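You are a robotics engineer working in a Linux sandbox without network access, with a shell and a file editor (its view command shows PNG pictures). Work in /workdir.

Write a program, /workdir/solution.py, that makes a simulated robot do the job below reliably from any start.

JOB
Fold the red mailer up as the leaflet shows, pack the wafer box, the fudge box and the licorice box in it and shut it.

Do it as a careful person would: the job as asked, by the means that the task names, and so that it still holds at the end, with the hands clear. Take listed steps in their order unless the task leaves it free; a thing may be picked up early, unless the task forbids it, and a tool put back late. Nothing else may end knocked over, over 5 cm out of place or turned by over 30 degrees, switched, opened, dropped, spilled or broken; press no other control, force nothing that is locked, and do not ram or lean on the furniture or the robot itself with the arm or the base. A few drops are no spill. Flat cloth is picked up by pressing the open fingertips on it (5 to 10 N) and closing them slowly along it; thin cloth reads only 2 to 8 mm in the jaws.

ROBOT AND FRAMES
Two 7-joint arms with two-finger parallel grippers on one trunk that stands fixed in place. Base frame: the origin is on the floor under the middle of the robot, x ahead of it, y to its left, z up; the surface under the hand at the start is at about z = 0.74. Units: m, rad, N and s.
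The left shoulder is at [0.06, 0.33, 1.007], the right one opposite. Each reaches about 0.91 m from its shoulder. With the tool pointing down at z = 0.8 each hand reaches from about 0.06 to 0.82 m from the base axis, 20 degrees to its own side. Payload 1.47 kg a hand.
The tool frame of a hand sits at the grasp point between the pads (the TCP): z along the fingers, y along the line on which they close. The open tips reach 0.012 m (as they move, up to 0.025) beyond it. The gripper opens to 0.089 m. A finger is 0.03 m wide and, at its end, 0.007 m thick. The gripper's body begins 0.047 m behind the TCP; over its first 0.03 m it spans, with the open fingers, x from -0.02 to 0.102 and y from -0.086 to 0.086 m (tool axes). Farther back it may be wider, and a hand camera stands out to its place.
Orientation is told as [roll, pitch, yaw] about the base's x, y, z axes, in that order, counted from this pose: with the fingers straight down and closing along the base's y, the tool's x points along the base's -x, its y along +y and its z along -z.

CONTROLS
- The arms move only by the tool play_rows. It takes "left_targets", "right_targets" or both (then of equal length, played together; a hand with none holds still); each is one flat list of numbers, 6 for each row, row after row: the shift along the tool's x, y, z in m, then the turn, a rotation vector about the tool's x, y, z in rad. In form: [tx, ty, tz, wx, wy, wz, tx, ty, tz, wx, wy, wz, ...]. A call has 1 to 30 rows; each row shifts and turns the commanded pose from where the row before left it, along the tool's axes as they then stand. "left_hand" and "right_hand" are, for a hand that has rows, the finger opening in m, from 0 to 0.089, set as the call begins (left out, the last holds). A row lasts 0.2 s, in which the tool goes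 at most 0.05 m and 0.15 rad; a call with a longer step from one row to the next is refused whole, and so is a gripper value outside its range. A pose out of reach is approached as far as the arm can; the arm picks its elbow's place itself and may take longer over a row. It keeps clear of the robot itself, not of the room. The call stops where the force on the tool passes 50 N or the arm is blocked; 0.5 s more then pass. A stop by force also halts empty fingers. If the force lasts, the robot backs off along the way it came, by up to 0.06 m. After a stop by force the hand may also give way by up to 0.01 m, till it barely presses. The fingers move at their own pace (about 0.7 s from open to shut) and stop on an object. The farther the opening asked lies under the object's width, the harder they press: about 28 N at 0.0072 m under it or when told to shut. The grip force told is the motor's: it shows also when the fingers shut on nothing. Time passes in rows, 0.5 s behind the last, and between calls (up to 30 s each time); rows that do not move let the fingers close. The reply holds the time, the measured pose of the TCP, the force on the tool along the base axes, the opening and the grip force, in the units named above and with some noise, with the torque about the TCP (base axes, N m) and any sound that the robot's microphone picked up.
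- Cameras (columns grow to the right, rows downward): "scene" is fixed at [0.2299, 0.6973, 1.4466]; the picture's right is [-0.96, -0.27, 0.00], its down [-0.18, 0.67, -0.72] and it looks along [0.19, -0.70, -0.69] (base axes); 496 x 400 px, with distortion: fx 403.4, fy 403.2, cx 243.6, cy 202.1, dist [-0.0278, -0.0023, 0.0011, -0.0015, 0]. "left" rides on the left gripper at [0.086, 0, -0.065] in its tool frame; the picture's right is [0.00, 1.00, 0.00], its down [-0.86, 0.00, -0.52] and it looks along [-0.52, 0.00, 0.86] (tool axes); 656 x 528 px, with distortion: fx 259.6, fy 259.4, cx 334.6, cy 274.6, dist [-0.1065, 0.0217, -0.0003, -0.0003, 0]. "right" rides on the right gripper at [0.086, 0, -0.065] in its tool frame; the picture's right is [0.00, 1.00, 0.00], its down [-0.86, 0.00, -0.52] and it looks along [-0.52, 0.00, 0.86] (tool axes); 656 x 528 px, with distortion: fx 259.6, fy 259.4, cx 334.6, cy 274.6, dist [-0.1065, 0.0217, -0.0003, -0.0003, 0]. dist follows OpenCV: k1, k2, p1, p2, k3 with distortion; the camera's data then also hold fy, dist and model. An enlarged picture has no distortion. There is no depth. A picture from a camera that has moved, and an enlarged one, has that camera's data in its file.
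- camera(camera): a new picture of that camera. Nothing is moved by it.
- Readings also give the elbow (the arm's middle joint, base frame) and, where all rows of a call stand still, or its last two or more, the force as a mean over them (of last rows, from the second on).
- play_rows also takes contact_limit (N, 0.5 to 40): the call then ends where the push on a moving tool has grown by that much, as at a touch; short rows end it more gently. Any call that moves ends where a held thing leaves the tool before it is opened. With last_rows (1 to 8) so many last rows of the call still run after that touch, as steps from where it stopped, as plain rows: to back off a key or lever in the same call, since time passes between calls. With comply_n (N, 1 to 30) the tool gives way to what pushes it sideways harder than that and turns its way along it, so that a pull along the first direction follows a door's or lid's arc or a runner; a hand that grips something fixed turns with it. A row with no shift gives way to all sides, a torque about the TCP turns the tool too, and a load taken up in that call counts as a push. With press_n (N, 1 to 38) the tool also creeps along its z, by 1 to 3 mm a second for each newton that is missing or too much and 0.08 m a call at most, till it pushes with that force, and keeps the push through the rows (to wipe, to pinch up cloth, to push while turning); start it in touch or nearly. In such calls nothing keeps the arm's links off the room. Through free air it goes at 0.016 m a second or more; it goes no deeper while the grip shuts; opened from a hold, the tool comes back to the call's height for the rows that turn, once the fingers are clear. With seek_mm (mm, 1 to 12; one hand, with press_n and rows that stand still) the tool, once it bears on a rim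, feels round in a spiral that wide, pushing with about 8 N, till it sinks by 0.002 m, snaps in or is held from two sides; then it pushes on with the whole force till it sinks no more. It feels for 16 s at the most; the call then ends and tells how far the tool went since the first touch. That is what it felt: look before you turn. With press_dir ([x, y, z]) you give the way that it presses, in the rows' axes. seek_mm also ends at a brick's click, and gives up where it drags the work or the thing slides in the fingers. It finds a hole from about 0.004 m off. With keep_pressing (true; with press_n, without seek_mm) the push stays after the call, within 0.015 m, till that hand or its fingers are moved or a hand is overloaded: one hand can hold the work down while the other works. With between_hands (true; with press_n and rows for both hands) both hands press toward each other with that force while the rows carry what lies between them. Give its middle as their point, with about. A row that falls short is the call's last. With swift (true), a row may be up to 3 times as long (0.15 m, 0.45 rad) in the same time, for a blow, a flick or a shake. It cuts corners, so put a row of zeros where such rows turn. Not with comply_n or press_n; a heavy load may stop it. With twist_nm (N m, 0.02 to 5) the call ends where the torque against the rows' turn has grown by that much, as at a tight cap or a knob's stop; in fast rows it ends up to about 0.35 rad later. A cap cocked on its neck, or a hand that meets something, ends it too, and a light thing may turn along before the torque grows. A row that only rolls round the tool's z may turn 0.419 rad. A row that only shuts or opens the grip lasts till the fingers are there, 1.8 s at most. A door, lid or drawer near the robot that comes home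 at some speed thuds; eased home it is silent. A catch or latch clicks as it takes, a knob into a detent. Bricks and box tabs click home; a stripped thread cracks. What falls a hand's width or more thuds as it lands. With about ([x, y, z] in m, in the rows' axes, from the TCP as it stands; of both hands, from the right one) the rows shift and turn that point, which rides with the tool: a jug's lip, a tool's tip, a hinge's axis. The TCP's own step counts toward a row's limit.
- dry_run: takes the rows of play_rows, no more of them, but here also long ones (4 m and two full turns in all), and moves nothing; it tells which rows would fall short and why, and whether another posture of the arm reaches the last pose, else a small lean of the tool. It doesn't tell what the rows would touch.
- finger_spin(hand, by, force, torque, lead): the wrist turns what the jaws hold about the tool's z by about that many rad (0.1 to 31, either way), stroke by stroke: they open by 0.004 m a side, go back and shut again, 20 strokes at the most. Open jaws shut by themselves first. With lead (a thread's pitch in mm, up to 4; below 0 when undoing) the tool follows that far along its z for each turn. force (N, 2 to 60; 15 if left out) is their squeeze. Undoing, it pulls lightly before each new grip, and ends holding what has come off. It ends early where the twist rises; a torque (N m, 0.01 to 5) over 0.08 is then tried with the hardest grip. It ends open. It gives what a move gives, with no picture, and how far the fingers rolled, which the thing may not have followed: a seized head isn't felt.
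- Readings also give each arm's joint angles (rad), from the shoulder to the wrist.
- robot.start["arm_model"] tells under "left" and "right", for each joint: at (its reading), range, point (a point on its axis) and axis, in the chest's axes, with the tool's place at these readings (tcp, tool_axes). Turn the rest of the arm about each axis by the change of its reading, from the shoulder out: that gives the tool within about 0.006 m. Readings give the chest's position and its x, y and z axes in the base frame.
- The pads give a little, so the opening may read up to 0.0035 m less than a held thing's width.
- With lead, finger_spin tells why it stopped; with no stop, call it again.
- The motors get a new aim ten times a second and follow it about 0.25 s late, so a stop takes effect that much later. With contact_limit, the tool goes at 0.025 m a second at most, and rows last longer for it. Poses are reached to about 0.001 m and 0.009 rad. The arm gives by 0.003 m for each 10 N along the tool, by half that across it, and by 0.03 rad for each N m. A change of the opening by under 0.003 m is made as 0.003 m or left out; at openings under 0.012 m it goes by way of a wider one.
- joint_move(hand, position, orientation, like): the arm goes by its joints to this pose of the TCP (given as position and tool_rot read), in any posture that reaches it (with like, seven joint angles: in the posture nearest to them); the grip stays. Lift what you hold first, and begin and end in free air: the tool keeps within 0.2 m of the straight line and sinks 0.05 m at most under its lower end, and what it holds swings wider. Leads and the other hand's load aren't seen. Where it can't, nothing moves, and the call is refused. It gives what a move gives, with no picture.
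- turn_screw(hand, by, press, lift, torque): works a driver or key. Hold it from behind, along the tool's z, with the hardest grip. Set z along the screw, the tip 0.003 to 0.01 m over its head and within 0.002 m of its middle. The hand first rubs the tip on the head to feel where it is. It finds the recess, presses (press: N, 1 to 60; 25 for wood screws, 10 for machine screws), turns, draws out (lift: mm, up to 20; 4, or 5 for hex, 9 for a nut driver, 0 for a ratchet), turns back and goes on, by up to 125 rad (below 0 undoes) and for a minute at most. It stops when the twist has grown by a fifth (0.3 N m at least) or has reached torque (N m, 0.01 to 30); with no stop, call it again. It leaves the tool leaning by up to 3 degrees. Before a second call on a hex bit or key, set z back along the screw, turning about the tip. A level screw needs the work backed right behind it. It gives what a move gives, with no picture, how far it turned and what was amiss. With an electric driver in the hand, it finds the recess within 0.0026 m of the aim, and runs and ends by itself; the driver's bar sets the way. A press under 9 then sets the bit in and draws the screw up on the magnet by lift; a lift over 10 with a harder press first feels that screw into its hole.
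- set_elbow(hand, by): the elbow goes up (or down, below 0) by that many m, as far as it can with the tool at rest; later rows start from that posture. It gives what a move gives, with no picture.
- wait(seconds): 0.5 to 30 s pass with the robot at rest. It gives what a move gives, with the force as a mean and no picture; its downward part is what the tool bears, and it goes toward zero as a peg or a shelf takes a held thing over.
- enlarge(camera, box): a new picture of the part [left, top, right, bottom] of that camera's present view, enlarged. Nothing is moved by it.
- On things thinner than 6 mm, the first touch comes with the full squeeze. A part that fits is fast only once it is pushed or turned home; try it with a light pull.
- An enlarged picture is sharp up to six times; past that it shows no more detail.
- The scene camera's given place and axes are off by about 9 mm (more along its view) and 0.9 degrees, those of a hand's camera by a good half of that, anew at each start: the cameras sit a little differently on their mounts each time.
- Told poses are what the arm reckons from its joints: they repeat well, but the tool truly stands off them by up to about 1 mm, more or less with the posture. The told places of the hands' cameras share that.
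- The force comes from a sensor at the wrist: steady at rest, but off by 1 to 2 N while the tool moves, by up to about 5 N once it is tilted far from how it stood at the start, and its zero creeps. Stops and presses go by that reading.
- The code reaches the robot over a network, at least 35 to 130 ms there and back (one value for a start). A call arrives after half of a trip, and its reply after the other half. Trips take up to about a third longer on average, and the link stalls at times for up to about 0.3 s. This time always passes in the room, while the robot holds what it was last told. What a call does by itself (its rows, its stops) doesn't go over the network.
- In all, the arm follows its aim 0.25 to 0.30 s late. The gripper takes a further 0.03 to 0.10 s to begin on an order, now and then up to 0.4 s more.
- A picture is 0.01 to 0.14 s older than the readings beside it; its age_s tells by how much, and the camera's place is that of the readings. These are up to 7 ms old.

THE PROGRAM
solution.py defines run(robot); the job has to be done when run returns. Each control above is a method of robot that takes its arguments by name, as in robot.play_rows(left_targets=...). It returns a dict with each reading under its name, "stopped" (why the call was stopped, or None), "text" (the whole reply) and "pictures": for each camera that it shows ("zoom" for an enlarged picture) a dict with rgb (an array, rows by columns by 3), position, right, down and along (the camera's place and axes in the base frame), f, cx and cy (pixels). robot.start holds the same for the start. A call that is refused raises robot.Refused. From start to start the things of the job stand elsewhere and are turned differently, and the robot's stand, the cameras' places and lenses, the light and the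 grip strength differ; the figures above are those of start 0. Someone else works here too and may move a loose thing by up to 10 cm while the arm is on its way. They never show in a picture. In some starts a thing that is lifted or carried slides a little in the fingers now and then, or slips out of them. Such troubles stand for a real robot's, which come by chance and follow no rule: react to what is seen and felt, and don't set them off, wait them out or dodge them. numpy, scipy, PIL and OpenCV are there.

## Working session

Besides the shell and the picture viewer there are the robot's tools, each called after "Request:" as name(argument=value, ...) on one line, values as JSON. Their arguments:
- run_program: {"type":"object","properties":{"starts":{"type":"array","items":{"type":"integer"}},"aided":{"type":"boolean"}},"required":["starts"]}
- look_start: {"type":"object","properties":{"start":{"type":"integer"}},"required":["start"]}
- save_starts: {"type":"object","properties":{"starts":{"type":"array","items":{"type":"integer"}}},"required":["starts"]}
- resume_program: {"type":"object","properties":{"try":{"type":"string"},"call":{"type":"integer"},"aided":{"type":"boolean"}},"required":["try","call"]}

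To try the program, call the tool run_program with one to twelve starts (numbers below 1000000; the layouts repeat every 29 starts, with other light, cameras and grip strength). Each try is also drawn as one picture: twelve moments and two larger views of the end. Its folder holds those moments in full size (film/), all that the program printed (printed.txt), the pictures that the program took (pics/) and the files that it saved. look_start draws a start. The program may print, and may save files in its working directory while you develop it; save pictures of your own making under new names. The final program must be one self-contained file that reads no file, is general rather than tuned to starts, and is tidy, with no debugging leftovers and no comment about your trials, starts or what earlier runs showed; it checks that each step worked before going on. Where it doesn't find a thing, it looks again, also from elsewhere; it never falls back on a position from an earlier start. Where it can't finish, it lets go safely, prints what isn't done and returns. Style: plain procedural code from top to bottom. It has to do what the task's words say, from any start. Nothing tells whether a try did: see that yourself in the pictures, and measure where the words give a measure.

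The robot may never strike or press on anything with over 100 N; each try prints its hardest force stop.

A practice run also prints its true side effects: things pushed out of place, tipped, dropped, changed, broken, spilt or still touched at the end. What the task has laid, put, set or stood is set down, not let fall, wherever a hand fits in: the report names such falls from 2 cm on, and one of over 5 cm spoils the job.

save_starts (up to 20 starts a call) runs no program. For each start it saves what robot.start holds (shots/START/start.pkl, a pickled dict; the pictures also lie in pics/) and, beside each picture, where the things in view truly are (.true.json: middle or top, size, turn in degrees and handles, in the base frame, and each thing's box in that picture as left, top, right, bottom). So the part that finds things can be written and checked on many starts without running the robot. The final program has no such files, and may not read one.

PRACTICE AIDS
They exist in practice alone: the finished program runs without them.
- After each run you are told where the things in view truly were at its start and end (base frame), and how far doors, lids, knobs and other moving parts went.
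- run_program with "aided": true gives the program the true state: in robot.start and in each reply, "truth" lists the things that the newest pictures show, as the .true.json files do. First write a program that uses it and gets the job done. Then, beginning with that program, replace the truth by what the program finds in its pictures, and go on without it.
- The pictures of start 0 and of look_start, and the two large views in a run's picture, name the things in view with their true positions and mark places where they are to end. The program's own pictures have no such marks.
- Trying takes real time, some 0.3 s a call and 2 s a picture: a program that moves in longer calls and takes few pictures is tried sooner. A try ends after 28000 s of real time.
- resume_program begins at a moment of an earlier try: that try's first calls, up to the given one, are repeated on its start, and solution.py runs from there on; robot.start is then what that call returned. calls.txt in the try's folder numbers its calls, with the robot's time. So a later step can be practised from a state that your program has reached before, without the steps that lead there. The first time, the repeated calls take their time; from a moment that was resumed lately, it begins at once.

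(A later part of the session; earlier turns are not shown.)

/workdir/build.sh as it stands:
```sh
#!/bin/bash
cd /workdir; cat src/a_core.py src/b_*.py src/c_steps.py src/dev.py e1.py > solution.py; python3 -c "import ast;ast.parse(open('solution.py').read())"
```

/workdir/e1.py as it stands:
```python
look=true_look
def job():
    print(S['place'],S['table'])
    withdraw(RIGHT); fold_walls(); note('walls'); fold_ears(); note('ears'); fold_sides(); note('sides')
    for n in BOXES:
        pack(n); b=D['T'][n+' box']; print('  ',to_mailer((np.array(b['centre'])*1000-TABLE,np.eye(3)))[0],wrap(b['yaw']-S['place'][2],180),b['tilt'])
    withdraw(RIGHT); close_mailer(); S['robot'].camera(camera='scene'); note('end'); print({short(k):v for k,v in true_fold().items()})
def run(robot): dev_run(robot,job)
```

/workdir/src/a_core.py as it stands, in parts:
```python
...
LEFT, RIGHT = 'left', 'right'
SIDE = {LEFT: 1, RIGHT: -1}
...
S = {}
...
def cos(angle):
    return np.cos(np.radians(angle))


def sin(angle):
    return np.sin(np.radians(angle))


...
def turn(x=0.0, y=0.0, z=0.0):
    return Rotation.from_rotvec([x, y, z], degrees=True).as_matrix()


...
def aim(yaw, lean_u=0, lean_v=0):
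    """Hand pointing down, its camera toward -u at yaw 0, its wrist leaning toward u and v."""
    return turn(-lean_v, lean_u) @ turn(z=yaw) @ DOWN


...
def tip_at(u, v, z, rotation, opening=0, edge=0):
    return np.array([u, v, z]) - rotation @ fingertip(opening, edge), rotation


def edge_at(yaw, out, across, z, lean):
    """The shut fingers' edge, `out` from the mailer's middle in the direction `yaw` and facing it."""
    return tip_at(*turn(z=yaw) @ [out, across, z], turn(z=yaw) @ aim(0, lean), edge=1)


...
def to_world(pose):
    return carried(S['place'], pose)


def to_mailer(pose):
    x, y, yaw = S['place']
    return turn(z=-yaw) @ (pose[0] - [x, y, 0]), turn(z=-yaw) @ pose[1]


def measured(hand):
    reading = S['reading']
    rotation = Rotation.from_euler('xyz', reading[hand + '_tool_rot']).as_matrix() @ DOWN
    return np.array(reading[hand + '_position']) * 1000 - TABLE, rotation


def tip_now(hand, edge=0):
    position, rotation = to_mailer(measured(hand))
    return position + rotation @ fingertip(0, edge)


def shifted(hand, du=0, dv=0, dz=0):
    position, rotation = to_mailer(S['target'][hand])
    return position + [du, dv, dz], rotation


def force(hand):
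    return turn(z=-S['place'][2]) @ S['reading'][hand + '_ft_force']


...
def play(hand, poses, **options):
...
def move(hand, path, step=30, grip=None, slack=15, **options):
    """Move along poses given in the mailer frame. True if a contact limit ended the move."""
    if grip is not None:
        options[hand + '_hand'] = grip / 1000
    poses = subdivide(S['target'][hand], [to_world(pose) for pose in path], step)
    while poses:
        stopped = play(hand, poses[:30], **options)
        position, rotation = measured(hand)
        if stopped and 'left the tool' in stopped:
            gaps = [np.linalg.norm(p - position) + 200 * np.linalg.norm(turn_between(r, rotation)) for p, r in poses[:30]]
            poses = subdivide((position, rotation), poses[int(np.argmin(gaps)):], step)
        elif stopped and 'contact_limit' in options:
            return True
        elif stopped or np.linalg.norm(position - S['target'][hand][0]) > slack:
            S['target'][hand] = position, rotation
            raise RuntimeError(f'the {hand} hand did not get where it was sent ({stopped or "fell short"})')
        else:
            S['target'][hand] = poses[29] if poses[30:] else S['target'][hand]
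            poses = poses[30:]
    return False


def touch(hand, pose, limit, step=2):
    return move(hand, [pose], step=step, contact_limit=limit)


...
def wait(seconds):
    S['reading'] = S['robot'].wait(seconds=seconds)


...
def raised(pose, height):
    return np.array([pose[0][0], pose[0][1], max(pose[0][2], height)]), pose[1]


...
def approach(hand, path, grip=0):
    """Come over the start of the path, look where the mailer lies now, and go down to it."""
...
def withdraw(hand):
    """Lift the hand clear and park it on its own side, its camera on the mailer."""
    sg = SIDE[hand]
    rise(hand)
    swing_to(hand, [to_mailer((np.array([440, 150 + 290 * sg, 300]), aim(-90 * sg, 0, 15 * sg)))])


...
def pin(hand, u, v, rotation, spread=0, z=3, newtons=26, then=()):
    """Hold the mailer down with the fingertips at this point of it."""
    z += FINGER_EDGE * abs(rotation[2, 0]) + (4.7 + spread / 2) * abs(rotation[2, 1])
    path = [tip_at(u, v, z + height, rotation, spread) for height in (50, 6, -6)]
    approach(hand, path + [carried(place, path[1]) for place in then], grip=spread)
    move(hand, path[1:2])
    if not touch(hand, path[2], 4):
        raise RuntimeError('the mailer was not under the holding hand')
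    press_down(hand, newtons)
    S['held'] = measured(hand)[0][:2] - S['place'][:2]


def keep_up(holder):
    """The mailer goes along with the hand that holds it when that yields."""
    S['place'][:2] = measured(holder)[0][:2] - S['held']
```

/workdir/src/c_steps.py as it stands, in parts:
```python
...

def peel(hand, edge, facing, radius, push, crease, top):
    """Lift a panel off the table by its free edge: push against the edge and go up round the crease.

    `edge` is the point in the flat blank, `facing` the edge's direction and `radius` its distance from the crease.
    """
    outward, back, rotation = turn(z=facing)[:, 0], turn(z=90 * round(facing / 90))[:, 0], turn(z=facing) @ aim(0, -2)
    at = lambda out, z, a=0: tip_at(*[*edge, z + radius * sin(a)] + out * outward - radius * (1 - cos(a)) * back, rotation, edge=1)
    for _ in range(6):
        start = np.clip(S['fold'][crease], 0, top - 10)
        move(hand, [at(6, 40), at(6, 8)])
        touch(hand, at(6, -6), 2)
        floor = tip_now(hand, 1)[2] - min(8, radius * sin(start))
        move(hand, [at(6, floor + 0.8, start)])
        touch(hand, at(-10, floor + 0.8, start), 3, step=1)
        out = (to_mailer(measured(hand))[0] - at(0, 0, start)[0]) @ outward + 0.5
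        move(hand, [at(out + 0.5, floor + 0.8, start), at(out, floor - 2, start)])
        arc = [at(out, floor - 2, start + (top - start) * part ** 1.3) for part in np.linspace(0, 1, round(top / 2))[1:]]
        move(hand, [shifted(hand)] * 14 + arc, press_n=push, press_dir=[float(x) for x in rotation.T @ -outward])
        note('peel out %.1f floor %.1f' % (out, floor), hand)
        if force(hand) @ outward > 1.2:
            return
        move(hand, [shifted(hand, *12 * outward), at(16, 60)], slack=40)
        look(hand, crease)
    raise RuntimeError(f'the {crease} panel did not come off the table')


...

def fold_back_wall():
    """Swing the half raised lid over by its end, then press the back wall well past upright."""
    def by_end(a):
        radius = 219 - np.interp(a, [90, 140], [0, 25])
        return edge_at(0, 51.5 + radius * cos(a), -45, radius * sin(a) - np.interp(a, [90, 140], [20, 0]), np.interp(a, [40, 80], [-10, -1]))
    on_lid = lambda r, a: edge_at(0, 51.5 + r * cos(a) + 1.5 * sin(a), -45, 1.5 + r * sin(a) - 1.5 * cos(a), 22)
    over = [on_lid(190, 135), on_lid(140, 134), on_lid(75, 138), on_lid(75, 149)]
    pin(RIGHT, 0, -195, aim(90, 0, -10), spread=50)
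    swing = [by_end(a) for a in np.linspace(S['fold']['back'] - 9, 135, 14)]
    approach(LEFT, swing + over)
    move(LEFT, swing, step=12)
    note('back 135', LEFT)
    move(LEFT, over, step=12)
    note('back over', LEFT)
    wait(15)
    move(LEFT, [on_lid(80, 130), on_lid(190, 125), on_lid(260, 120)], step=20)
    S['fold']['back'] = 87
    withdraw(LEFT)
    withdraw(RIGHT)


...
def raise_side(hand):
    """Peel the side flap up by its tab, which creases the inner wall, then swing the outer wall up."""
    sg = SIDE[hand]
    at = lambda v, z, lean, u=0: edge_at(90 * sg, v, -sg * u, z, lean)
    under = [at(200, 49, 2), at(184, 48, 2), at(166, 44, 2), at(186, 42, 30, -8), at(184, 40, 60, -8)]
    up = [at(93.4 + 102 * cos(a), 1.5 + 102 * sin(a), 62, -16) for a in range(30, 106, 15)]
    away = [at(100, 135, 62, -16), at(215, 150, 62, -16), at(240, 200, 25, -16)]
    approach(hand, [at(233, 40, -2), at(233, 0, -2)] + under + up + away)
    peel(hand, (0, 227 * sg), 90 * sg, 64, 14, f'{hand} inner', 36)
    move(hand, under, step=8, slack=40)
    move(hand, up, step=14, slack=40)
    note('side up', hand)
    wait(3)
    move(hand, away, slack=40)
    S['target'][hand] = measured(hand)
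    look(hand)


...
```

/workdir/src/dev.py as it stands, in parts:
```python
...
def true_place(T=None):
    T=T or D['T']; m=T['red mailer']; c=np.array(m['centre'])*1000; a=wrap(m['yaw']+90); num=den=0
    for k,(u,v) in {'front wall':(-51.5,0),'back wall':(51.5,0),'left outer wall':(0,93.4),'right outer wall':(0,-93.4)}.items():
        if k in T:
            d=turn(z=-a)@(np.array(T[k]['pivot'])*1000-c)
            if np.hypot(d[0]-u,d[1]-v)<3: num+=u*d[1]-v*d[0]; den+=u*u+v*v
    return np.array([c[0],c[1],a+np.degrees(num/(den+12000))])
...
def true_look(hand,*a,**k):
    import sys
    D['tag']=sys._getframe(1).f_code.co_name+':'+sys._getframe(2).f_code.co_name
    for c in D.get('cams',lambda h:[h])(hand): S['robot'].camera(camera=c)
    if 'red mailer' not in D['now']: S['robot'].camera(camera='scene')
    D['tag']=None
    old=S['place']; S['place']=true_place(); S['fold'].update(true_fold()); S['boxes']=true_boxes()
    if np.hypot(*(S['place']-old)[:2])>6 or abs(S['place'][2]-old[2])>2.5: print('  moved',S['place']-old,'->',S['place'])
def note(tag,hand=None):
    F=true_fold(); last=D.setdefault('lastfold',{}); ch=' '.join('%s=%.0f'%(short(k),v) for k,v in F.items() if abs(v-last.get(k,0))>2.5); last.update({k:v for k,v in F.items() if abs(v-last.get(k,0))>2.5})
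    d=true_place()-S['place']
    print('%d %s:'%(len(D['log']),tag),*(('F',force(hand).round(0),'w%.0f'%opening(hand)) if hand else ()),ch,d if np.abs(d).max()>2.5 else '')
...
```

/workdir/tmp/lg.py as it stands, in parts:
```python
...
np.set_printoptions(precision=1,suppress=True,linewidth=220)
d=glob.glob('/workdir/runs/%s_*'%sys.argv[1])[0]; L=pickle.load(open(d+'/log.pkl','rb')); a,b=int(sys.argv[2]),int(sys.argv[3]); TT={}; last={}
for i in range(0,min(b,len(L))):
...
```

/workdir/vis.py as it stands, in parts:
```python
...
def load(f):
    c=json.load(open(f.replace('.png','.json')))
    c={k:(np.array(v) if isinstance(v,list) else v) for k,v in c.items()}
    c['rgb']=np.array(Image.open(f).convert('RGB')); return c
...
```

```bash
cd /workdir; python3 tmp/lg.py 079 26 44 o; python3 tmp/lg.py 079 64 92 o
```

```text
26 play_ r n7 c2 tip[-135.4  -20.9    0.6] F[ 0. -0. -0.] w0 other[549.9 171.2  23.9] F[-7. -0. 30.] M[532.  176.   -1.4]  
27 play_ r n1  tip[-136.7  -18.4    1.5] F[ 0. -0.  0.] w0 other[549.9 171.2  23.9] F[-7. -0. 30.]  
28 play_ r n17 c3 tip[-129.7  -18.7    1. ] F[ 0. -0.  0.] w0 other[550.  171.2  23.9] F[-7. -0. 30.]  
29 play_ r n2  tip[-130.2  -19.1    0.5] F[-1. -0.  2.] w0 other[550.  171.2  23.9] F[-7. -0. 30.]  
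30 play_ r n30 p13 tip[-110.8  -21.5   28.1] F[ 0. -0.  0.] w0 other[556.2 173.7  23.8] F[ 3. -1. 28.] M[542. 178.  -1.]  
31 play_ r n9 p13 tip[-46.1 -21.2  46.8] F[0. 0. 0.] w0 other[556.2 173.7  23.8] F[ 3. -1. 28.]  
32 play_ r n5  tip[-155.7  -21.2   60.4] F[ 0. -0.  0.] w0 other[556.2 173.7  23.8] F[ 3. -1. 28.]  
33 camer  peel:fold_front_wall
34 play_ r n3  tip[-135.6  -19.7    8.3] F[0. 0. 0.] w0 other[556.2 173.7  23.8] F[ 3. -1. 28.]  
35 play_ r n7 c2 tip[-135.8  -19.9    1. ] F[ 0. -0.  0.] w0 other[556.1 173.7  23.8] F[ 3. -1. 28.]  
36 play_ r n1  tip[-134.7  -20.4    0.8] F[0. 0. 0.] w0 other[556.1 173.7  23.8] F[ 3. -1. 28.]  
37 play_ r n17 c3 tip[-128.9  -20.     1. ] F[ 0. -0.  0.] w0 other[556.1 173.7  23.8] F[ 3. -1. 28.]  
38 play_ r n2  tip[-129.4  -19.8    0.8] F[-0. -2.  3.] w0 other[556.1 173.7  23.8] F[ 3. -1. 28.]  
39 play_ r n30 p13 tip[-124.   -19.8   27.1] F[-12.  -2.   1.] w0 other[556.4 173.7  23.8] F[ 4. -1. 27.] front=25 
40 play_ r n9 p13 tip[-105.8  -19.2   51. ] F[-10.  -4.   7.] w0 other[556.6 174.   23.8] F[ 4. -1. 27.] front=52 
41 play_ r n5  tip[-79.9 -19.7  48. ] F[-3. -0.  2.] w0 other[556.6 174.   23.8] F[ 4. -1. 27.] front=80 
42 play_ r n11  tip[-27.3 -66.6  23.5] F[-8. -3. 10.] w0 other[556.6 174.   23.8] F[ 4. -1. 26.] lfe=-15 front=143 rfe=-15 
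43 wait lfe=-27 front=146 rfe=-27 
44 play_ r n14  tip[-100.5  -68.   119. ] F[ 0. -0.  0.] w0 other[556.6 174.1  23.8] F[ 4. -1. 27.] lfe=-12 front=87 rfe=-12 
64 play_ r n2  tip[ 0.5 45.  12.9] F[-0. -0.  1.] w0 other[489.3 359.3 154.1] F[-0.  0. -0.] M[497.  168.    2.8] lfe=-12 front=86 rfe=-12 
65 play_ r n6 c4 tip[ 0.3 44.2  6.4] F[0. 0. 2.] w0 other[489.4 359.3 154.1] F[-0.  0. -0.]  
66 play_ r n8 p26 tip[ 0.2 44.3  5.1] F[-5. -8. 29.] w0 other[488.9 359.  154.4] F[0. 0. 0.]  
67 play_ l n1  tip[  2.1 190.2 130.2] F[-0.  0. -0.] w73 other[492.  204.4  27.4] F[-5. -8. 29.]  
68 joint l n0  tip[211.3 119.  130.6] F[-0.  0. -0.] w73 other[492.1 204.4  27.4] F[-5. -7. 28.]  
69 camer  approach:start_back_wall
70 play_ l n4  tip[211.6 120.6  38.9] F[-0.  0. -0.] w0 other[492.1 204.5  27.4] F[-5. -8. 29.]  
71 play_ l n3  tip[216.1 123.1   7.5] F[-0.  1.  0.] w0 other[492.1 204.5  27.4] F[-5. -7. 29.]  
72 play_ l n7 c2 tip[215.6 122.8  -0.1] F[0. 0. 1.] w0 other[492.1 204.5  27.4] F[-5. -7. 28.]  
73 play_ l n1  tip[216.1 121.8  -0.1] F[-0.  0. -0.] w0 other[492.1 204.6  27.4] F[-5. -7. 29.]  
74 play_ l n17 c3 tip[209.8 120.1   0.6] F[ 1.  0. -0.] w0 other[492.2 204.6  27.4] F[-5. -7. 29.]  
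75 play_ l n2  tip[210.3 119.9  -0.4] F[-2.  1.  4.] w0 other[492.2 204.6  27.4] F[-5. -7. 28.]  
76 play_ l n29 p9 tip[188.  119.5  74.4] F[ 4.  1. -0.] w0 other[492.1 204.7  27.4] F[-5. -7. 28.] back=21 lw=13 lid=13 
77 play_ l n16  tip[ 75.1 119.2 130.9] F[-0. -1.  0.] w0 other[492.2 204.8  27.4] F[-5. -7. 28.] back=4 lid=-2 
78 wait  
79 play_ l n5  tip[ 90.7 229.5 171.1] F[-0. -0.  0.] w0 other[492.2 204.9  27.4] F[-5. -7. 28.]  
80 play_ r n7  tip[ -0.6  45.7 181.3] F[-0. -0. -0.] w0 other[578.  408.7 193.8] F[-0. -1.  0.] lw=1 
81 joint r n0  tip[ -70.8 -297.6  275.9] F[-0. -0.  0.] w0 other[578.  408.7 193.8] F[-0. -1.  0.]  
82 play_ r n1  tip[ -70.9 -297.4  276.7] F[-0. -0.  0.] w0 other[578.  408.7 193.8] F[-0. -1.  0.]  
83 joint r n0  tip[   1.1 -192.5  202.2] F[-0. -0.  0.] w0 other[577.9 408.9 194. ] F[-0. -1.  0.]  
84 camer  approach:pin
85 play_ r n6  tip[  -0.8 -195.2   54.4] F[ 0.  0. -0.] w50 other[577.9 408.7 194. ] F[-0. -1.  0.]  
86 play_ r n2  tip[  -0.3 -195.5    9.8] F[0. 0. 0.] w50 other[577.8 408.7 194.1] F[-0. -1.  0.]  
87 play_ r n6 c4 tip[  -0.  -196.4    4.3] F[-0. -0.  0.] w50 other[577.9 408.7 194. ] F[ 0. -1.  0.]  
88 play_ r n8 p26 tip[   0.2 -196.3    2.8] F[-6. -3. 28.] w52 other[577.3 408.8 194.5] F[-0. -1.  0.]  
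89 play_ l n1  tip[ 93.6 229.9 171.1] F[-0. -1.  0.] w0 other[506.7 -32.2  26.6] F[-6. -3. 28.]  
90 joint l n0  tip[285.1 -46.3 130. ] F[ 0.  0. -0.] w0 other[506.6 -32.2  26.6] F[-6. -2. 27.]  
91 camer  approach:fold_back_wall
92 play_ l n7  tip[290.1 -45.2   1.4] F[-19.   8.  43.] w0 other[506.3 -32.2  27. ] F[-5. -3. 26.]  
```

```bash
cd /workdir && python3 - <<'EOF'
s=open('src/c_steps.py').read()
a=s.index("def peel("); b=s.index("def fold_back_wall")
s=s[:a]+'''def peel(hand, edge, facing, radius, push, start, top):
    """Lift a panel off the table by its free edge: push against the edge and go up round the crease.

    `edge` is the point in the flat blank, `facing` the edge's direction, `radius` its distance from the
    crease and `start` the crease's present angle. True if the edge still bears on the finger at `top`.
    """
    outward, back, rotation = turn(z=facing)[:, 0], turn(z=90 * round(facing / 90))[:, 0], turn(z=facing) @ aim(0, -2)
    at = lambda out, z, a=0: tip_at(*[*edge, z + radius * sin(a)] + out * outward - radius * (1 - cos(a)) * back, rotation, edge=1)
    start = np.clip(start, 0, top - 10)
    move(hand, [at(8, 40), at(6, 8)])
    touch(hand, at(6, -6), 2)
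    floor = tip_now(hand, 1)[2] - min(8, radius * sin(start))
    move(hand, [at(6, floor + 0.8, start)])
    if touch(hand, at(-10, floor + 0.8, start), 3, step=1):
        out = (to_mailer(measured(hand))[0] - at(0, 0, start)[0]) @ outward + 0.5
        move(hand, [at(out + 0.5, floor + 0.8, start), at(out, floor - 2, start)])
        arc = [to_world(at(out, floor - 2, start + (top - start) * part ** 1.3)) for part in np.linspace(0, 1, top // 2 - 1)]
        for rows in (arc[:1] * 13 + arc[:17], arc[17:]):
            if rows:
                play(hand, rows, press_n=push, press_dir=[float(x) for x in rotation.T @ -outward])
                S['target'][hand] = rows[-1]
            note('peel out %.1f floor %.1f' % (out, floor), hand)
            if force(hand) @ outward < 1.2:
                break
        S['target'][hand] = measured(hand)
    return force(hand) @ outward > 1.2


def back_off(hand, facing, crease):
    """Let go of a panel's edge and see how it stands."""
    outward = turn(z=facing)[:, 0]
    move(hand, [shifted(hand, *20 * outward), raised(shifted(hand, *35 * outward), 90)], slack=40)
    S['target'][hand] = measured(hand)
    look(hand, crease)


def fold_front_wall():
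    pin(LEFT, 15, -20, aim(180, 10, 35), newtons=28)
    over = [edge_at(180, 51.5 + 48 * cos(a) + 1.5 * sin(a), 68, 1.5 + 48 * sin(a) - 1.5 * cos(a), (a - 90) / 2)
            for a in range(90, 154, 7)]
    approach(RIGHT, [edge_at(180, 120, 20, z, -2) for z in (40, 0)] + over)
    for _ in range(8):
        if peel(RIGHT, (-114, -20), 180, 62.5, 13, S['fold']['front'], 52):
            break
        back_off(RIGHT, 180, 'front')
    move(RIGHT, [shifted(RIGHT, du=22, dz=-1)], step=5, slack=40)
    note('front up', RIGHT)
    keep_up(LEFT)
    S['target'][RIGHT] = measured(RIGHT)
    move(RIGHT, over)
    note('front over', RIGHT)
    wait(15)
    move(RIGHT, over[::-1] + [edge_at(180, 72, 68, 52, 0), edge_at(180, 82, 68, 120, 0)])
    S['fold']['front'] = 87
    look(RIGHT, 'front')
    withdraw(RIGHT)
    withdraw(LEFT)


def start_back_wall():
    """Raise the back wall by the rear edge of a lid wing; farther out, the lid's crease would give first."""
    at = lambda a, under, lean: tip_at(53 + 144 * cos(a), 115, 144 * sin(a) - under, aim(19, 0, lean), edge=1)
    up = [at(42, 8, 0), at(52, 9, 5), at(62, 10, 12), at(74, 12, 15), at(86, 12, 15)]
    pin(RIGHT, 0, 45, aim(0, -8, -20))
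    approach(LEFT, [at(0, -40, 0), at(0, 0, 0)] + up)
    for _ in range(8):
        firm = S['fold']['back'] > 1.8
        if peel(LEFT, (195.7, 115), 19, 144, 9, S['fold']['back'], 34) and firm:
            move(LEFT, up, step=10, slack=40)
            note('back up', LEFT)
            wait(3)
            move(LEFT, [shifted(LEFT, du=15, dv=50), shifted(LEFT, du=15, dv=110, dz=40)], slack=40)
            S['target'][LEFT] = measured(LEFT)
            look(LEFT, 'back')
            if S['fold']['back'] > 28:
                break
            approach(LEFT, [at(0, -40, 0), at(0, 0, 0)] + up)
        else:
            back_off(LEFT, 19, 'back')
    withdraw(RIGHT)


'''+s[b:]
s=s.replace('''    peel(hand, (0, 227 * sg), 90 * sg, 64, 14, f'{hand} inner', 36)
''','''    for _ in range(6):
        if peel(hand, (0, 227 * sg), 90 * sg, 64, 14, S['fold'][f'{hand} inner'], 36):
            break
        back_off(hand, 90 * sg, f'{hand} inner')
''')
open('src/c_steps.py','w').write(s)
s=open('src/a_core.py').read()
s=s.replace('''            S['target'][hand] = poses[29] if poses[30:] else S['target'][hand]
''','')
s=s.replace("    S['held'] = measured(hand)[0][:2] - S['place'][:2]\n","    S['held at'][hand] = measured(hand)[0]\n")
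s=s.replace("    S['place'][:2] = measured(holder)[0][:2] - S['held']\n","    S['place'][:2] += (measured(holder)[0] - S['held at'][holder])[:2]\n    S['held at'][holder] = measured(holder)[0]\n")
open('src/a_core.py','w').write(s)
s=open('src/dev.py').read()
s=s.replace("    old=S['place']; S['place']=true_place()","    S['held at']={h:measured(h)[0] for h in SIDE}\n    old=S['place']; S['place']=true_place()")
open('src/dev.py','w').write(s)
EOF
./build.sh
```

```text
(no output)
```

Request:
run_program(starts=[1,20], aided=true)

```text
start 1: the program ran to its end; ended at 94 s after 47 calls; force stops 0; side effects: treat box is still touched; picture: runs/080_start1/film.png
truly, at the start (base frame, m): red mailer middle [0.559, 0.11, 0.741], turned -39.0 degrees; wafer box middle [0.673, -0.379, 0.758], turned -134.0 degrees; red mailer inside top [0.562, 0.113, 0.743], turned -39.0 degrees; fudge box middle [0.607, -0.325, 0.759], turned -129.0 degrees; licorice box middle [0.542, -0.271, 0.758], turned -124.0 degrees; red mailer left front ear middle [0.421, 0.117, 0.741], turned to -0.0 degrees (shut 90.0, open 0.0); red mailer front wall middle [0.507, 0.045, 0.741], turned to 0.0 degrees (shut 90.0, open 0.0); red mailer left outer wall middle [0.462, 0.188, 0.741], turned to -0.0 degrees (shut 90.0, open 0.0); red mailer left wall top middle [0.435, 0.21, 0.741], turned to -0.0 degrees (shut 90.0, open 0.0); red mailer left inner wall middle [0.409, 0.231, 0.741], turned to -0.0 degrees (shut 90.0, open 0.0); red mailer left back ear middle [0.523, 0.244, 0.741], turned to 0.0 degrees (shut 90.0, open 0.0); red mailer right front ear middle [0.596, -0.025, 0.741], turned to -0.0 degrees (shut 90.0, open 0.0); red mailer back wall middle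 [0.612, 0.174, 0.741], turned to -0.0 degrees (shut 90.0, open 0.0); treat board middle [0.607, -0.325, 0.744], turned -129.0 degrees; red mailer right outer wall middle [0.657, 0.031, 0.741], turned to -0.0 degrees (shut 90.0, open 0.0); red mailer left lid wing middle [0.581, 0.303, 0.741], turned to 0.0 degrees (shut 90.0, open 0.0)
truly, at the end (base frame, m): red mailer middle [0.54, 0.171, 0.741], turned -90.0 degrees; wafer box middle [0.673, -0.379, 0.758], turned -134.0 degrees; red mailer inside top [0.544, 0.171, 0.743], turned -90.0 degrees; fudge box middle [0.607, -0.325, 0.759], turned -129.0 degrees; licorice box middle [0.542, -0.271, 0.758], turned -124.0 degrees; red mailer back wall middle [0.623, 0.171, 0.742], turned to 0.0 degrees (shut 90.0, open 0.0); red mailer front wall middle [0.462, 0.171, 0.759], turned to 33.1 degrees (shut 90.0, open 0.0); red mailer right front ear middle [0.463, 0.058, 0.758], turned to 0.0 degrees (shut 90.0, open 0.0); red mailer right outer wall middle [0.54, 0.046, 0.742], turned to 0.1 degrees (shut 90.0, open 0.0); red mailer right back ear middle [0.622, 0.058, 0.742], turned to 0.1 degrees (shut 90.0, open 0.0); red mailer left outer wall middle [0.54, 0.296, 0.742], turned to 0.1 degrees (shut 90.0, open 0.0); red mailer left back ear middle [0.621, 0.283, 0.742], turned to 0.1 degrees (shut 90.0, open 0.0); red mailer lid middle [0.704, 0.171, 0.742], turned to -0.0 degrees (shut 90.0, open 0.0); red mailer left front ear middle [0.463, 0.283, 0.758], turned to 0.0 degrees (shut 90.0, open 0.0); red mailer right wall top middle [0.54, 0.011, 0.742], turned to 0.0 degrees (shut 90.0, open 0.0); red mailer left wall top middle [0.54, 0.331, 0.742], turned to -0.2 degrees (shut 90.0, open 0.0)
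truly, parts that move: red mailer left front ear turns from 90 (shut) to 0 (open) degrees: -0 at the start, -0 to -0 on the way, 0 at the end; red mailer front wall turns from 90 (shut) to 0 (open) degrees: 0 at the start, 0 to 79.3 on the way, 33.1 at the end; red mailer left outer wall turns from 90 (shut) to 0 (open) degrees: -0 at the start, -0 to 0.1 on the way, 0.1 at the end; red mailer left wall top turns from 90 (shut) to 0 (open) degrees: -0 at the start, -0.2 to -0 on the way, -0.2 at the end; red mailer left inner wall turns from 90 (shut) to 0 (open) degrees: -0 at the start, -0 to 0.2 on the way, 0.2 at the end; red mailer left back ear turns from 90 (shut) to 0 (open) degrees: 0 at the start, 0 to 0.1 on the way, 0.1 at the end; red mailer right front ear turns from 90 (shut) to 0 (open) degrees: -0 at the start, -0 to -0 on the way, 0 at the end; red mailer back wall turns from 90 (shut) to 0 (open) degrees: -0 at the start, -0 to -0 on the way, 0 at the end
[559.  110.   51.1] (395.0, 845.0)
  moved [ 6.  -5.   7.2] -> [541.  165.    7.2]
42 peel out 0.1 floor -0.3: F [-13.  -2.   1.] w0 front=24 [8.  1.  0.2]
43 peel out 0.1 floor -0.3: F [-10.  -2.   5.] w0 front=48 [8.  1.  0.2]
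44 front up: F [-8. -9. 25.] w0 front=79 [ 9.   1.  -0.1]
45 front over: F [-7. -4. 18.] w0 front=34 
FAILED RuntimeError('the right hand did not get where it was sent (fell short)') ['job:889', 'fold_walls:822', 'fold_front_wall:542', 'move:201']

start 20: the program ran to its end; ended at 536 s after 250 calls; force stops 0; side effects: treat box is still touched; treat box right side is still touched; treat box right roll is still touched; treat box right inner is still touched; picture: runs/080_start20/film.png
truly, at the start (base frame, m): red mailer middle [0.392, 0.153, 0.741], turned -77.0 degrees; wafer box middle [0.333, -0.378, 0.758], turned 145.0 degrees; red mailer inside top [0.396, 0.154, 0.743], turned -77.0 degrees; fudge box middle [0.376, -0.304, 0.759], turned 150.0 degrees; licorice box middle [0.418, -0.231, 0.758], turned 155.0 degrees; treat board middle [0.376, -0.304, 0.744], turned 150.0 degrees; red mailer back wall middle [0.473, 0.171, 0.741], turned to -0.0 degrees (shut 90.0, open 0.0); red mailer right back ear middle [0.496, 0.061, 0.741], turned to 0.0 degrees (shut 90.0, open 0.0); red mailer right outer wall middle [0.419, 0.031, 0.741], turned to -0.0 degrees (shut 90.0, open 0.0); red mailer right wall top middle [0.427, -0.003, 0.741], turned to -0.0 degrees (shut 90.0, open 0.0); red mailer lid middle [0.552, 0.189, 0.741], turned to -0.0 degrees (shut 90.0, open 0.0); red mailer right lid wing middle [0.575, 0.087, 0.741], turned to 0.0 degrees (shut 90.0, open 0.0); red mailer front wall middle [0.311, 0.135, 0.741], turned to 0.0 degrees (shut 90.0, open 0.0); red mailer right front ear middle [0.337, 0.025, 0.741], turned to -0.0 degrees (shut 90.0, open 0.0); red mailer right inner wall middle [0.434, -0.036,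 0.741], turned to -0.0 degrees (shut 90.0, open 0.0); red mailer left back ear middle [0.446, 0.281, 0.741], turned to 0.0 degrees (shut 90.0, open 0.0)
truly, at the end (base frame, m): red mailer middle [0.488, 0.168, 0.741], turned -95.0 degrees; wafer box middle [0.333, -0.378, 0.758], turned 145.0 degrees; red mailer inside top [0.492, 0.168, 0.743], turned -95.0 degrees; fudge box middle [0.376, -0.304, 0.759], turned 150.0 degrees; licorice box middle [0.418, -0.231, 0.758], turned 155.0 degrees; red mailer right inner wall middle [0.48, 0.081, 0.775], turned to 99.1 degrees (shut 90.0, open 0.0); red mailer right outer wall middle [0.479, 0.075, 0.773], turned to 89.7 degrees (shut 90.0, open 0.0); red mailer right wall top middle [0.48, 0.078, 0.805], turned to 81.2 degrees (shut 90.0, open 0.0); red mailer right back ear middle [0.51, 0.076, 0.772], turned to 89.5 degrees (shut 90.0, open 0.0); red mailer right front ear middle [0.45, 0.081, 0.772], turned to 89.5 degrees (shut 90.0, open 0.0); red mailer left front ear middle [0.466, 0.258, 0.772], turned to 96.0 degrees (shut 90.0, open 0.0); red mailer left back ear middle [0.526, 0.253, 0.772], turned to 95.5 degrees (shut 90.0, open 0.0); red mailer left outer wall middle [0.498, 0.282, 0.765], turned to 48.4 degrees (shut 90.0, open 0.0); red mailer front wall middle [0.436, 0.173, 0.773], turned to 88.7 degrees (shut 90.0, open 0.0); red mailer back wall middle [0.54, 0.163, 0.773], turned to 88.1 degrees (shut 90.0, open 0.0); red mailer left wall top middle [0.5, 0.305, 0.792], turned to 6.5 degrees (shut 90.0, open 0.0)
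truly, parts that move: red mailer back wall turns from 90 (shut) to 0 (open) degrees: -0 at the start, -0 to 145.6 on the way, 88.1 at the end; red mailer right back ear turns from 90 (shut) to 0 (open) degrees: 0 at the start, -21.9 to 166.9 on the way, 89.5 at the end; red mailer right outer wall turns from 90 (shut) to 0 (open) degrees: -0 at the start, -0 to 90.6 on the way, 89.7 at the end; red mailer right wall top turns from 90 (shut) to 0 (open) degrees: -0 at the start, -0.2 to 81.2 on the way, 81.2 at the end; red mailer lid turns from 90 (shut) to 0 (open) degrees: -0 at the start, -0.8 to 12.1 on the way, -0.7 at the end; red mailer right lid wing turns from 90 (shut) to 0 (open) degrees: 0 at the start, -2.1 to 0 on the way, -1.3 at the end; red mailer front wall turns from 90 (shut) to 0 (open) degrees: 0 at the start, 0 to 147.8 on the way, 88.7 at the end; red mailer right front ear turns from 90 (shut) to 0 (open) degrees: -0 at the start, -31.2 to 164.9 on the way, 89.5 at the end
[392.  153.   12.7] (245.0, 695.0)
  moved [-6.   2.  -1.9] -> [394.  172.   -1.9]
30 peel out 0.4 floor 0.0: F [-0.  0. -0.] w0  [10.  1.  1.]
  moved [10.  1.  1.] -> [404. 173.  -1.]
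38 peel out 0.7 floor -0.0: F [-13.  -1.   1.] w0 front=26 
39 peel out 0.7 floor -0.0: F [-11.  -3.   6.] w0 front=51 
40 front up: F [-4.  0.  2.] w0 front=79 
41 front over: F [-10.  -5.  13.] w0 front=145 rfe=-20 lfe=-20 
65 peel out 0.4 floor 0.3: F [-0.  0.  0.] w0 front=88 rfe=-15 lfe=-15 
73 peel out 0.6 floor -0.3: F [4. 1. 0.] w0 back=24 lid=12 lw=13 
73 peel out 0.6 floor -0.3: F [4. 1. 0.] w0  
81 peel out 0.9 floor -7.7: F [5. 0. 1.] w0  
81 peel out 0.9 floor -7.7: F [5. 0. 1.] w0  
82 back up: F [2. 1. 0.] w0 back=79 lid=8 
100 back 135: F [ 1. -0.  0.] w0 back=131 lw=0 
101 back over: F [ 4.  1. 13.] w0 back=141 rbe=-6 
  moved [-16.5  -3.   -5. ] -> [486. 167.  -5.]
119 walls: back=79 rbe=-9 lid=0 lbe=-9 
137 ear: F [-1. -3.  1.] w9 back=93 rbe=167 
149 ear: F [ 0. -0.  1.] w10 back=86 rbe=96 rfe=165 
173 ear: F [-1. -0. -0.] w10 back=91 rfe=95 lbe=165 
185 ear: F [ 2.  0. -0.] w10 back=86 lbe=96 lfe=167 
189 ears: lfe=96 
199 peel out -0.2 floor 0.2: F [-3. 12.  6.] w0 li=22 lt=13 
199 peel out -0.2 floor 0.2: F [-3. 12.  6.] w0  
201 side up: F [1. 3. 3.] w0 lo=91 li=71 lt=18 
223 peel out 0.3 floor 0.3: F [ -1. -11.   6.] w0 rt=13 ri=22 lo=48 li=38 lt=6 
223 peel out 0.3 floor 0.3: F [ -1. -11.   6.] w0  
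225 side up: F [ 1. -3.  3.] w0 ro=91 ri=67 
  [249] heard: click
249 rolled z4 True: F [-4. -5. 28.] w10 rbe=90 rt=80 rfe=90 ri=100 
FAILED RuntimeError('the right hand did not get where it was sent (fell short)') ['job:889', 'fold_sides:798', 'move:201']
```

```bash
cd /workdir && sed -i "s#d=glob.glob('/workdir/runs/%s_\*'%sys.argv\[1\])\[0\]#d=glob.glob('/workdir/runs/%s'%(sys.argv[1].replace(':','_start') if ':' in sys.argv[1] else sys.argv[1]+'_*'))[0]#" tmp/lg.py; python3 tmp/lg.py 080:1 1 47 | cut -c1-150 | grep -v camer | head -22;  python3 tmp/lg.py 080:1 40 47 o q; grep -n "short\|clear" runs/080_start1/printed.txt | head; python3 - <<'EOF'
import pickle
L=pickle.load(open('/workdir/runs/080_start1/log.pkl','rb'))
for i in (43,44,46): print(i+1,L[i][2]['text'][:300].replace('\n',' | '))
EOF
```

```text
1 play_ r n1  tip[-388.2  -94.4  319.3] F[ 0. -0.  0.] w89 M[559.  110.   51.1]  
2 joint r n0  tip[-264.1  -60.   276.6] F[-0. -0.  1.] w89  
3 play_ l n1  tip[-133.4  118.2  290. ] F[-0.  0.  0.] w89  
4 joint l n0  tip[ -0.  190.   66.8] F[0. 0. 0.] w89  
6 play_ l n2  tip[  0.4 189.7  46.2] F[-0. -0.  0.] w74  
7 play_ l n2  tip[ -0.1 189.8   1.5] F[-0. -0.  0.] w74  
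8 play_ l n7 c4 tip[ -0.1 189.7  -4.5] F[-0. -0.  1.] w74  
9 play_ l n8 p20 tip[  0.  189.6  -6.2] F[-1.  4. 21.] w77  
10 play_ l n28 p20 tip[ 10.5 190.7  -5.7] F[-0. -1.  4.] w74 M[543. 125.  31.]  
11 play_ l n19 p20 tip[ 40.4 196.8 -28.1] F[-4. -1.  9.] w80 M[541.  166.    7.2]  
12 play_ l n4  tip[ 39.7 200.4  15.6] F[-0.  0.  0.] w74  
13 play_ l n3  tip[ 40.3 198.2  66.5] F[-0.  0. -0.] w73  
15 play_ l n1  tip[ 40.8 197.9  69.2] F[0. 0. 0.] w73  
16 joint l n0  tip[ -0.1 189.9  67.6] F[-0. -0.  0.] w73  
18 play_ l n2  tip[ -0.4 190.4  46.7] F[-0. -0.  0.] w73  
19 play_ l n2  tip[  0.1 190.2   2.6] F[0. 0. 0.] w73  
20 play_ l n7 c4 tip[  0.  190.6  -4.2] F[-0. -0.  1.] w73  
21 play_ l n8 p20 tip[  0.7 190.4  -6.1] F[-5.  1. 23.] w77  
22 play_ l n6 p20 tip[  3.2 190.   -6. ] F[-6. -4. 19.] w77 M[531. 170.   0.]  
23 play_ l n3  tip[  0.1 192.8  34.2] F[-0.  0.  0.] w74  
24 play_ l n2  tip[  3.3 189.9  67.8] F[-0.  0. -0.] w74  
26 play_ l n1  tip[  3.3 189.8  68. ] F[0. 0. 0.] w74  
40 play_ r n17 c3 tip[-130.   -19.9    1.1] F[-0. -0.  0.] w0 other[551.6 165.   23.9] F[-7.  0. 30.] q[0.72, 0.69, 0.26, 1.69, -0.19, 0.8, 1.06] M[532.  170.   -0.2]  
41 play_ r n2  tip[-130.7  -19.6    0.8] F[-0. -1.  3.] w0 other[551.6 165.   23.9] F[-7.  0. 30.] q[0.72, 0.7, 0.26, 1.68, -0.19, 0.81, 1.06]  
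42 play_ r n30 p13 tip[-124.   -19.2   27. ] F[-13.  -2.   1.] w0 other[556.5 166.   23.6] F[ 3. -0. 27.] q[0.7, 0.69, 0.28, 1.6, -0.17, 0.92, 1.02] M[539. 171.   0.] front=24 
43 play_ r n8 p13 tip[-108.9  -19.    48.2] F[-10.  -2.   5.] w0 other[556.6 166.   23.6] F[ 3. -0. 27.] q[0.69, 0.68, 0.27, 1.56, -0.16, 0.96, 1.0] front=48 
44 play_ r n5  tip[-79.3 -18.5  62.8] F[-8. -9. 25.] w0 other[556.9 166.2  23.6] F[ 4. -0. 26.] q[0.68, 0.7, 0.26, 1.47, -0.17, 1.0, 0.98] front=79 
45 play_ r n11  tip[-28.1 -67.6  10.1] F[-7. -4. 18.] w0 other[556.8 166.1  23.6] F[ 2. -0. 27.] q[1.04, 0.63, -0.23, 1.9, -0.8, 0.38, 1.59] front=34 
46 wait  
47 play_ r n14  tip[-99.5 -70.6 104.5] F[ 0. -0.  0.] w0 other[556.9 166.1  23.6] F[ 2.  0. 28.] q[0.62, 0.47, 0.26, 1.71, -0.14, 0.99, 0.93]  
7:FAILED RuntimeError('the right hand did not get where it was sent (fell short)') ['job:889', 'fold_walls:822', 'fold_front_wall:542', 'move:201']
44 t: 72.0 | left_position: [0.5569, 0.1662, 0.7636] | left_tool_rot: [0.623, -0.119, 3.091] | left_ft_force: [4.1, -0.3, 25.9] | left_still pressing with: 28 | left_wrist_torque: [0.06, -0.41, 0.01] | left_gripper_width: 0.0 | left_gripper_force: 22.5 | left_joint angles: [0.051, 0.576, 0.061, 1.941, 0.806, 0.89, -0.
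45 t: 74.8 | left_position: [0.5568, 0.1661, 0.7636] | left_tool_rot: [0.625, -0.12, 3.089] | left_ft_force: [2.5, -0.3, 27.3] | left_still pressing with: 28 | left_wrist_torque: [0.07, -0.4, 0.01] | left_gripper_width: 0.0 | left_gripper_force: 22.1 | left_joint angles: [0.051, 0.578, 0.061, 1.941, 0.806, 0.892, -0.5
47 t: 93.8 | left_position: [0.5569, 0.1661, 0.7636] | left_tool_rot: [0.625, -0.122, 3.089] | left_ft_force: [1.8, 0.2, 28.2] | left_still pressing with: 28 | left_wrist_torque: [0.03, -0.39, 0.03] | left_gripper_width: 0.0 | left_gripper_force: 22.5 | left_joint angles: [0.049, 0.576, 0.061, 1.941, 0.806, 0.892, -0.
```

```bash
cd /workdir && python3 tmp/lg.py 080:20 96 119 | cut -c1-150;  python3 tmp/lg.py 080:20 232 250 q
```

```text
96 joint l n0  tip[262.5 -45.1 193.4] F[0. 0. 0.] w0 M[398.  173.   -0.9] back=35 front=88 rfe=-15 lfe=-15 
97 camer  approach:fold_back_wall
98 play_ l n5  tip[264.4 -45.   77.7] F[0. 0. 0.] w0  
99 play_ l n30  tip[  5.2 -45.4 186.7] F[1. 0. 0.] w0 back=103 lid=7 tuck=2 
100 play_ l n10  tip[-71.9 -46.5 135.8] F[ 1. -0.  0.] w0 back=131 
101 play_ l n17  tip[  8.9 -45.9  41.5] F[ 4.  1. 13.] w0 back=141 rbe=-6 
102 wait back=146 rbe=-22 lid=5 lbe=-22 
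103 play_ l n12  tip[-62.8 -46.3 220. ] F[0. 1. 0.] w0 back=87 rbe=-9 lid=1 
104 play_ l n3  tip[-62.7 -46.6 287.5] F[0. 0. 0.] w0  
105 joint l n0  tip[ 37.3 261.  277. ] F[0. 0. 0.] w0  
106 play_ r n10  tip[  -3.9 -197.    56. ] F[ 0. -0. -0.] w50  
107 play_ r n9  tip[  -0.7 -194.7  286.8] F[-0. -0. -1.] w50 lbe=-9 
108 joint r n0  tip[  46.8 -305.9  276.2] F[ 0.  0. -0.] w50  
109 play_ l n1  tip[ 37.7 261.1 286.7] F[ 0.  0. -0.] w0  
110 joint l n0  tip[ -0.1 189.9 285.7] F[-0.  0.  0.] w0  
111 camer  approach:pin
112 play_ l n10  tip[ -0.  190.4  46. ] F[0. 0. 1.] w74  
113 play_ l n2  tip[  0.3 190.7   2. ] F[1. 0. 1.] w74  
114 play_ l n7 c4 tip[  0.8 191.   -3.6] F[-0.  0.  1.] w74  
115 play_ l n8 p20 tip[  1.  191.   -5.5] F[-3.  1. 21.] w77  
116 play_ l n18 p20 tip[ 11.  195.3  -4.7] F[-1.  0.  3.] w74 M[476.  167.   -4.2] back=80 
117 play_ l n4 p20 tip[ 13.2 196.1  -6.2] F[-8. -0. 20.] w77 M[485.  167.   -5.2]  
118 play_ l n10  tip[  6.6 195.  276.8] F[ 0.  0. -0.] w73  
119 camer  slide_to:fold_walls
232 play_ r n6  tip[   6.8 -216.4  148.5] F[ 0.  0. -0.] w54 q[0.81, 0.32, 0.26, 2.1, 1.94, -0.8, -1.09] M[488.  168.   -5.1] back=86 rbe=96 ro=91 rt=4 front=89 rfe=95 ri=35 lbe=96 lo=48 li=38 lt=6 lfe=96 
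233 play_ r n26  tip[  7.  -75.1  55. ] F[1. 1. 1.] w54 q[0.94, 0.89, 0.31, 1.48, 1.88, -0.97, -1.08] rt=15 ri=105 
234 play_ r n2  tip[ 14.6 -74.4  41.9] F[-0.  0.  1.] w44 q[0.9, 0.93, 0.33, 1.42, 1.91, -0.96, -1.14] rbe=94 ro=88 rt=12 ri=122 
235 play_ r n2  tip[ 17.5 -80.5  34.8] F[-1.  2.  1.] w28 q[0.87, 0.93, 0.34, 1.44, 1.92, -0.94, -1.15] rbe=90 ro=90 rfe=90 ri=139 
236 play_ r n2  tip[ 17.5 -84.6  33.1] F[2. 8. 1.] w20 q[0.87, 0.91, 0.33, 1.48, 1.9, -0.92, -1.12] rt=30 ri=133 
237 play_ r n4  tip[ 18.  -88.4  31.2] F[0. 6. 0.] w13 q[0.87, 0.9, 0.32, 1.5, 1.89, -0.91, -1.1] rt=48 ri=126 
238 play_ r n1  tip[ 17.9 -89.3  30.6] F[-3.  0.  9.] w12 q[0.88, 0.9, 0.32, 1.5, 1.89, -0.91, -1.1] rt=53 ri=124 
239 play_ r n1  tip[ 18.8 -90.3  26.1] F[-1.  2.  5.] w9 q[0.87, 0.92, 0.32, 1.49, 1.89, -0.91, -1.1] rt=58 ri=121 
240 play_ r n1  tip[ 18.7 -90.1  24.5] F[0. 3. 1.] w10 q[0.87, 0.92, 0.32, 1.49, 1.89, -0.91, -1.1]  
241 play_ r n1  tip[ 18.7 -90.2  24.1] F[1. 1. 6.] w9 q[0.87, 0.92, 0.33, 1.49, 1.89, -0.91, -1.1]  
242 play_ r n1  tip[ 18.7 -90.2  24.1] F[1. 0. 9.] w9 q[0.87, 0.92, 0.33, 1.49, 1.89, -0.91, -1.1] rt=60 ri=120 
243 play_ r n1  tip[ 18.7 -90.2  24. ] F[-0. -1. 12.] w9 q[0.87, 0.92, 0.33, 1.49, 1.89, -0.91, -1.1]  
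244 play_ r n1  tip[ 18.7 -90.2  24. ] F[-1. -2. 16.] w9 q[0.87, 0.92, 0.32, 1.49, 1.89, -0.91, -1.1]  
245 play_ r n1  tip[ 18.5 -90.2  23.8] F[-2. -3. 19.] w10 q[0.87, 0.92, 0.32, 1.49, 1.89, -0.91, -1.1]  
246 play_ r n1  tip[ 18.6 -90.1  23.7] F[-2. -4. 22.] w10 q[0.87, 0.92, 0.32, 1.49, 1.88, -0.91, -1.1]  
247 play_ r n1  tip[ 18.6 -90.2  23.3] F[-3. -5. 24.] w10 q[0.87, 0.92, 0.32, 1.49, 1.88, -0.91, -1.09] rt=66 ri=114 
248 play_ r n1  tip[ 18.8 -90.4  22.6] F[-3. -5. 26.] w10 q[0.87, 0.92, 0.32, 1.49, 1.88, -0.91, -1.09] rt=72 ri=108 
249 play_ r n1  tip[ 18.7 -90.2  21.8] F[-4. -5. 28.] w10 q[0.87, 0.93, 0.32, 1.48, 1.88, -0.91, -1.09] rt=80 ri=100 
250 play_ r n3  tip[ 18.7 -90.3  21.7] F[-3. -4. 26.] w10 q[0.87, 0.93, 0.32, 1.49, 1.88, -0.91, -1.09] back=88 
```

```bash
cd /workdir && python3 - <<'EOF'
import pickle,numpy as np
np.set_printoptions(precision=3,suppress=True,linewidth=200)
for d,idx in (('080_start1',(8,9,10,11)),('080_start20',(114,115,116))):
  L=pickle.load(open('/workdir/runs/%s/log.pkl'%d,'rb'))
  for i in idx:
    n,k,r,p,t=L[i]; rows=np.reshape(k['left_targets'],(-1,6))
    print(i+1,r['t'],r['left_position'],r['left_tool_rot'],r['left_ft_force'],r['left_joint angles'],len(rows),rows.sum(0),r['stopped'])
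    print('   ',[l for l in r['text'].split('\n') if not l.startswith(('t:','left_','right_','chest'))])
EOF
```

```text
9 16.5 [0.4115, 0.2294, 0.758] [0.002, 0.009, 2.46] [-3.8, 1.2, 20.7] [0.309, 0.117, -0.03, 2.635, 0.023, 0.38, -0.424] 8 [0. 0. 0. 0. 0. 0.] None
    ["left joints allow a turn about the tool's z of: [2.793, -4.189]"]
10 19.5 [0.4543, 0.2943, 0.7585] [0.026, 0.006, 2.093] [-0.1, -0.8, 4.1] [0.105, 0.197, -0.019, 2.506, 0.052, 0.457, -1.009] 28 [-0.069 -0.195 -0.001 -0.009 -0.002  1.025] stopped in row 13 (left hand): the held thing left the tool; the commanded pose is now the measured one
    ["left joints allow a turn about the tool's z of: [2.793, -4.712]", 'stopped in row 13 (left hand): the held thing left the tool; the commanded pose is now the measured one']
11 23.9 [0.5564, 0.3665, 0.7361] [-0.003, 0.006, 1.434] [-3.4, -1.6, 9.0] [-0.141, 0.489, 0.065, 2.131, -0.049, 0.52, -1.751] 19 [-0.049 -0.119 -0.     0.018  0.002  0.658] None
    ["left joints allow a turn about the tool's z of: [1.92, -5.585]"]
12 24.9 [0.5554, 0.3689, 0.7798] [0.002, 0.007, 1.434] [-0.3, 0.1, 0.0] [-0.155, 0.386, 0.077, 2.131, -0.038, 0.628, -1.761] 4 [ 0.001 -0.    -0.095  0.     0.     0.   ] stopped in row 3 (left hand): the held thing left the tool; the commanded pose is now the measured one
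    ["left joints allow a turn about the tool's z of: [1.92, -5.585]", 'stopped in row 3 (left hand): the held thing left the tool; the commanded pose is now the measured one']
115 254.6 [0.4019, 0.3639, 0.7587] [-0.001, -0.002, 1.555] [-3.1, 1.1, 21.3] [-0.052, 0.063, -0.044, 2.707, 0.002, 0.37, -1.686] 8 [0. 0. 0. 0. 0. 0.] None
    ["left joints allow a turn about the tool's z of: [1.396, -4.887]"]
116 258.7 [0.5018, 0.3609, 0.7595] [0.023, -0.003, 1.571] [-0.8, 0.1, 3.4] [-0.042, 0.309, -0.026, 2.328, 0.005, 0.529, -1.641] 18 [ 0.003 -0.117  0.    -0.    -0.    -0.018] stopped in row 18 (left hand): the held thing left the tool; the commanded pose is now the measured one
    ["left joints allow a turn about the tool's z of: [2.094, -5.411]", 'stopped in row 18 (left hand): the held thing left the tool; the commanded pose is now the measured one']
117 260.2 [0.5165, 0.361, 0.758] [0.026, -0.004, 1.569] [-8.0, 0.4, 19.9] [-0.044, 0.351, -0.023, 2.267, 0.007, 0.55, -1.642] 4 [ 0.    -0.017  0.001  0.024  0.001 -0.002] None
    ["left joints allow a turn about the tool's z of: [2.094, -5.411]"]
```

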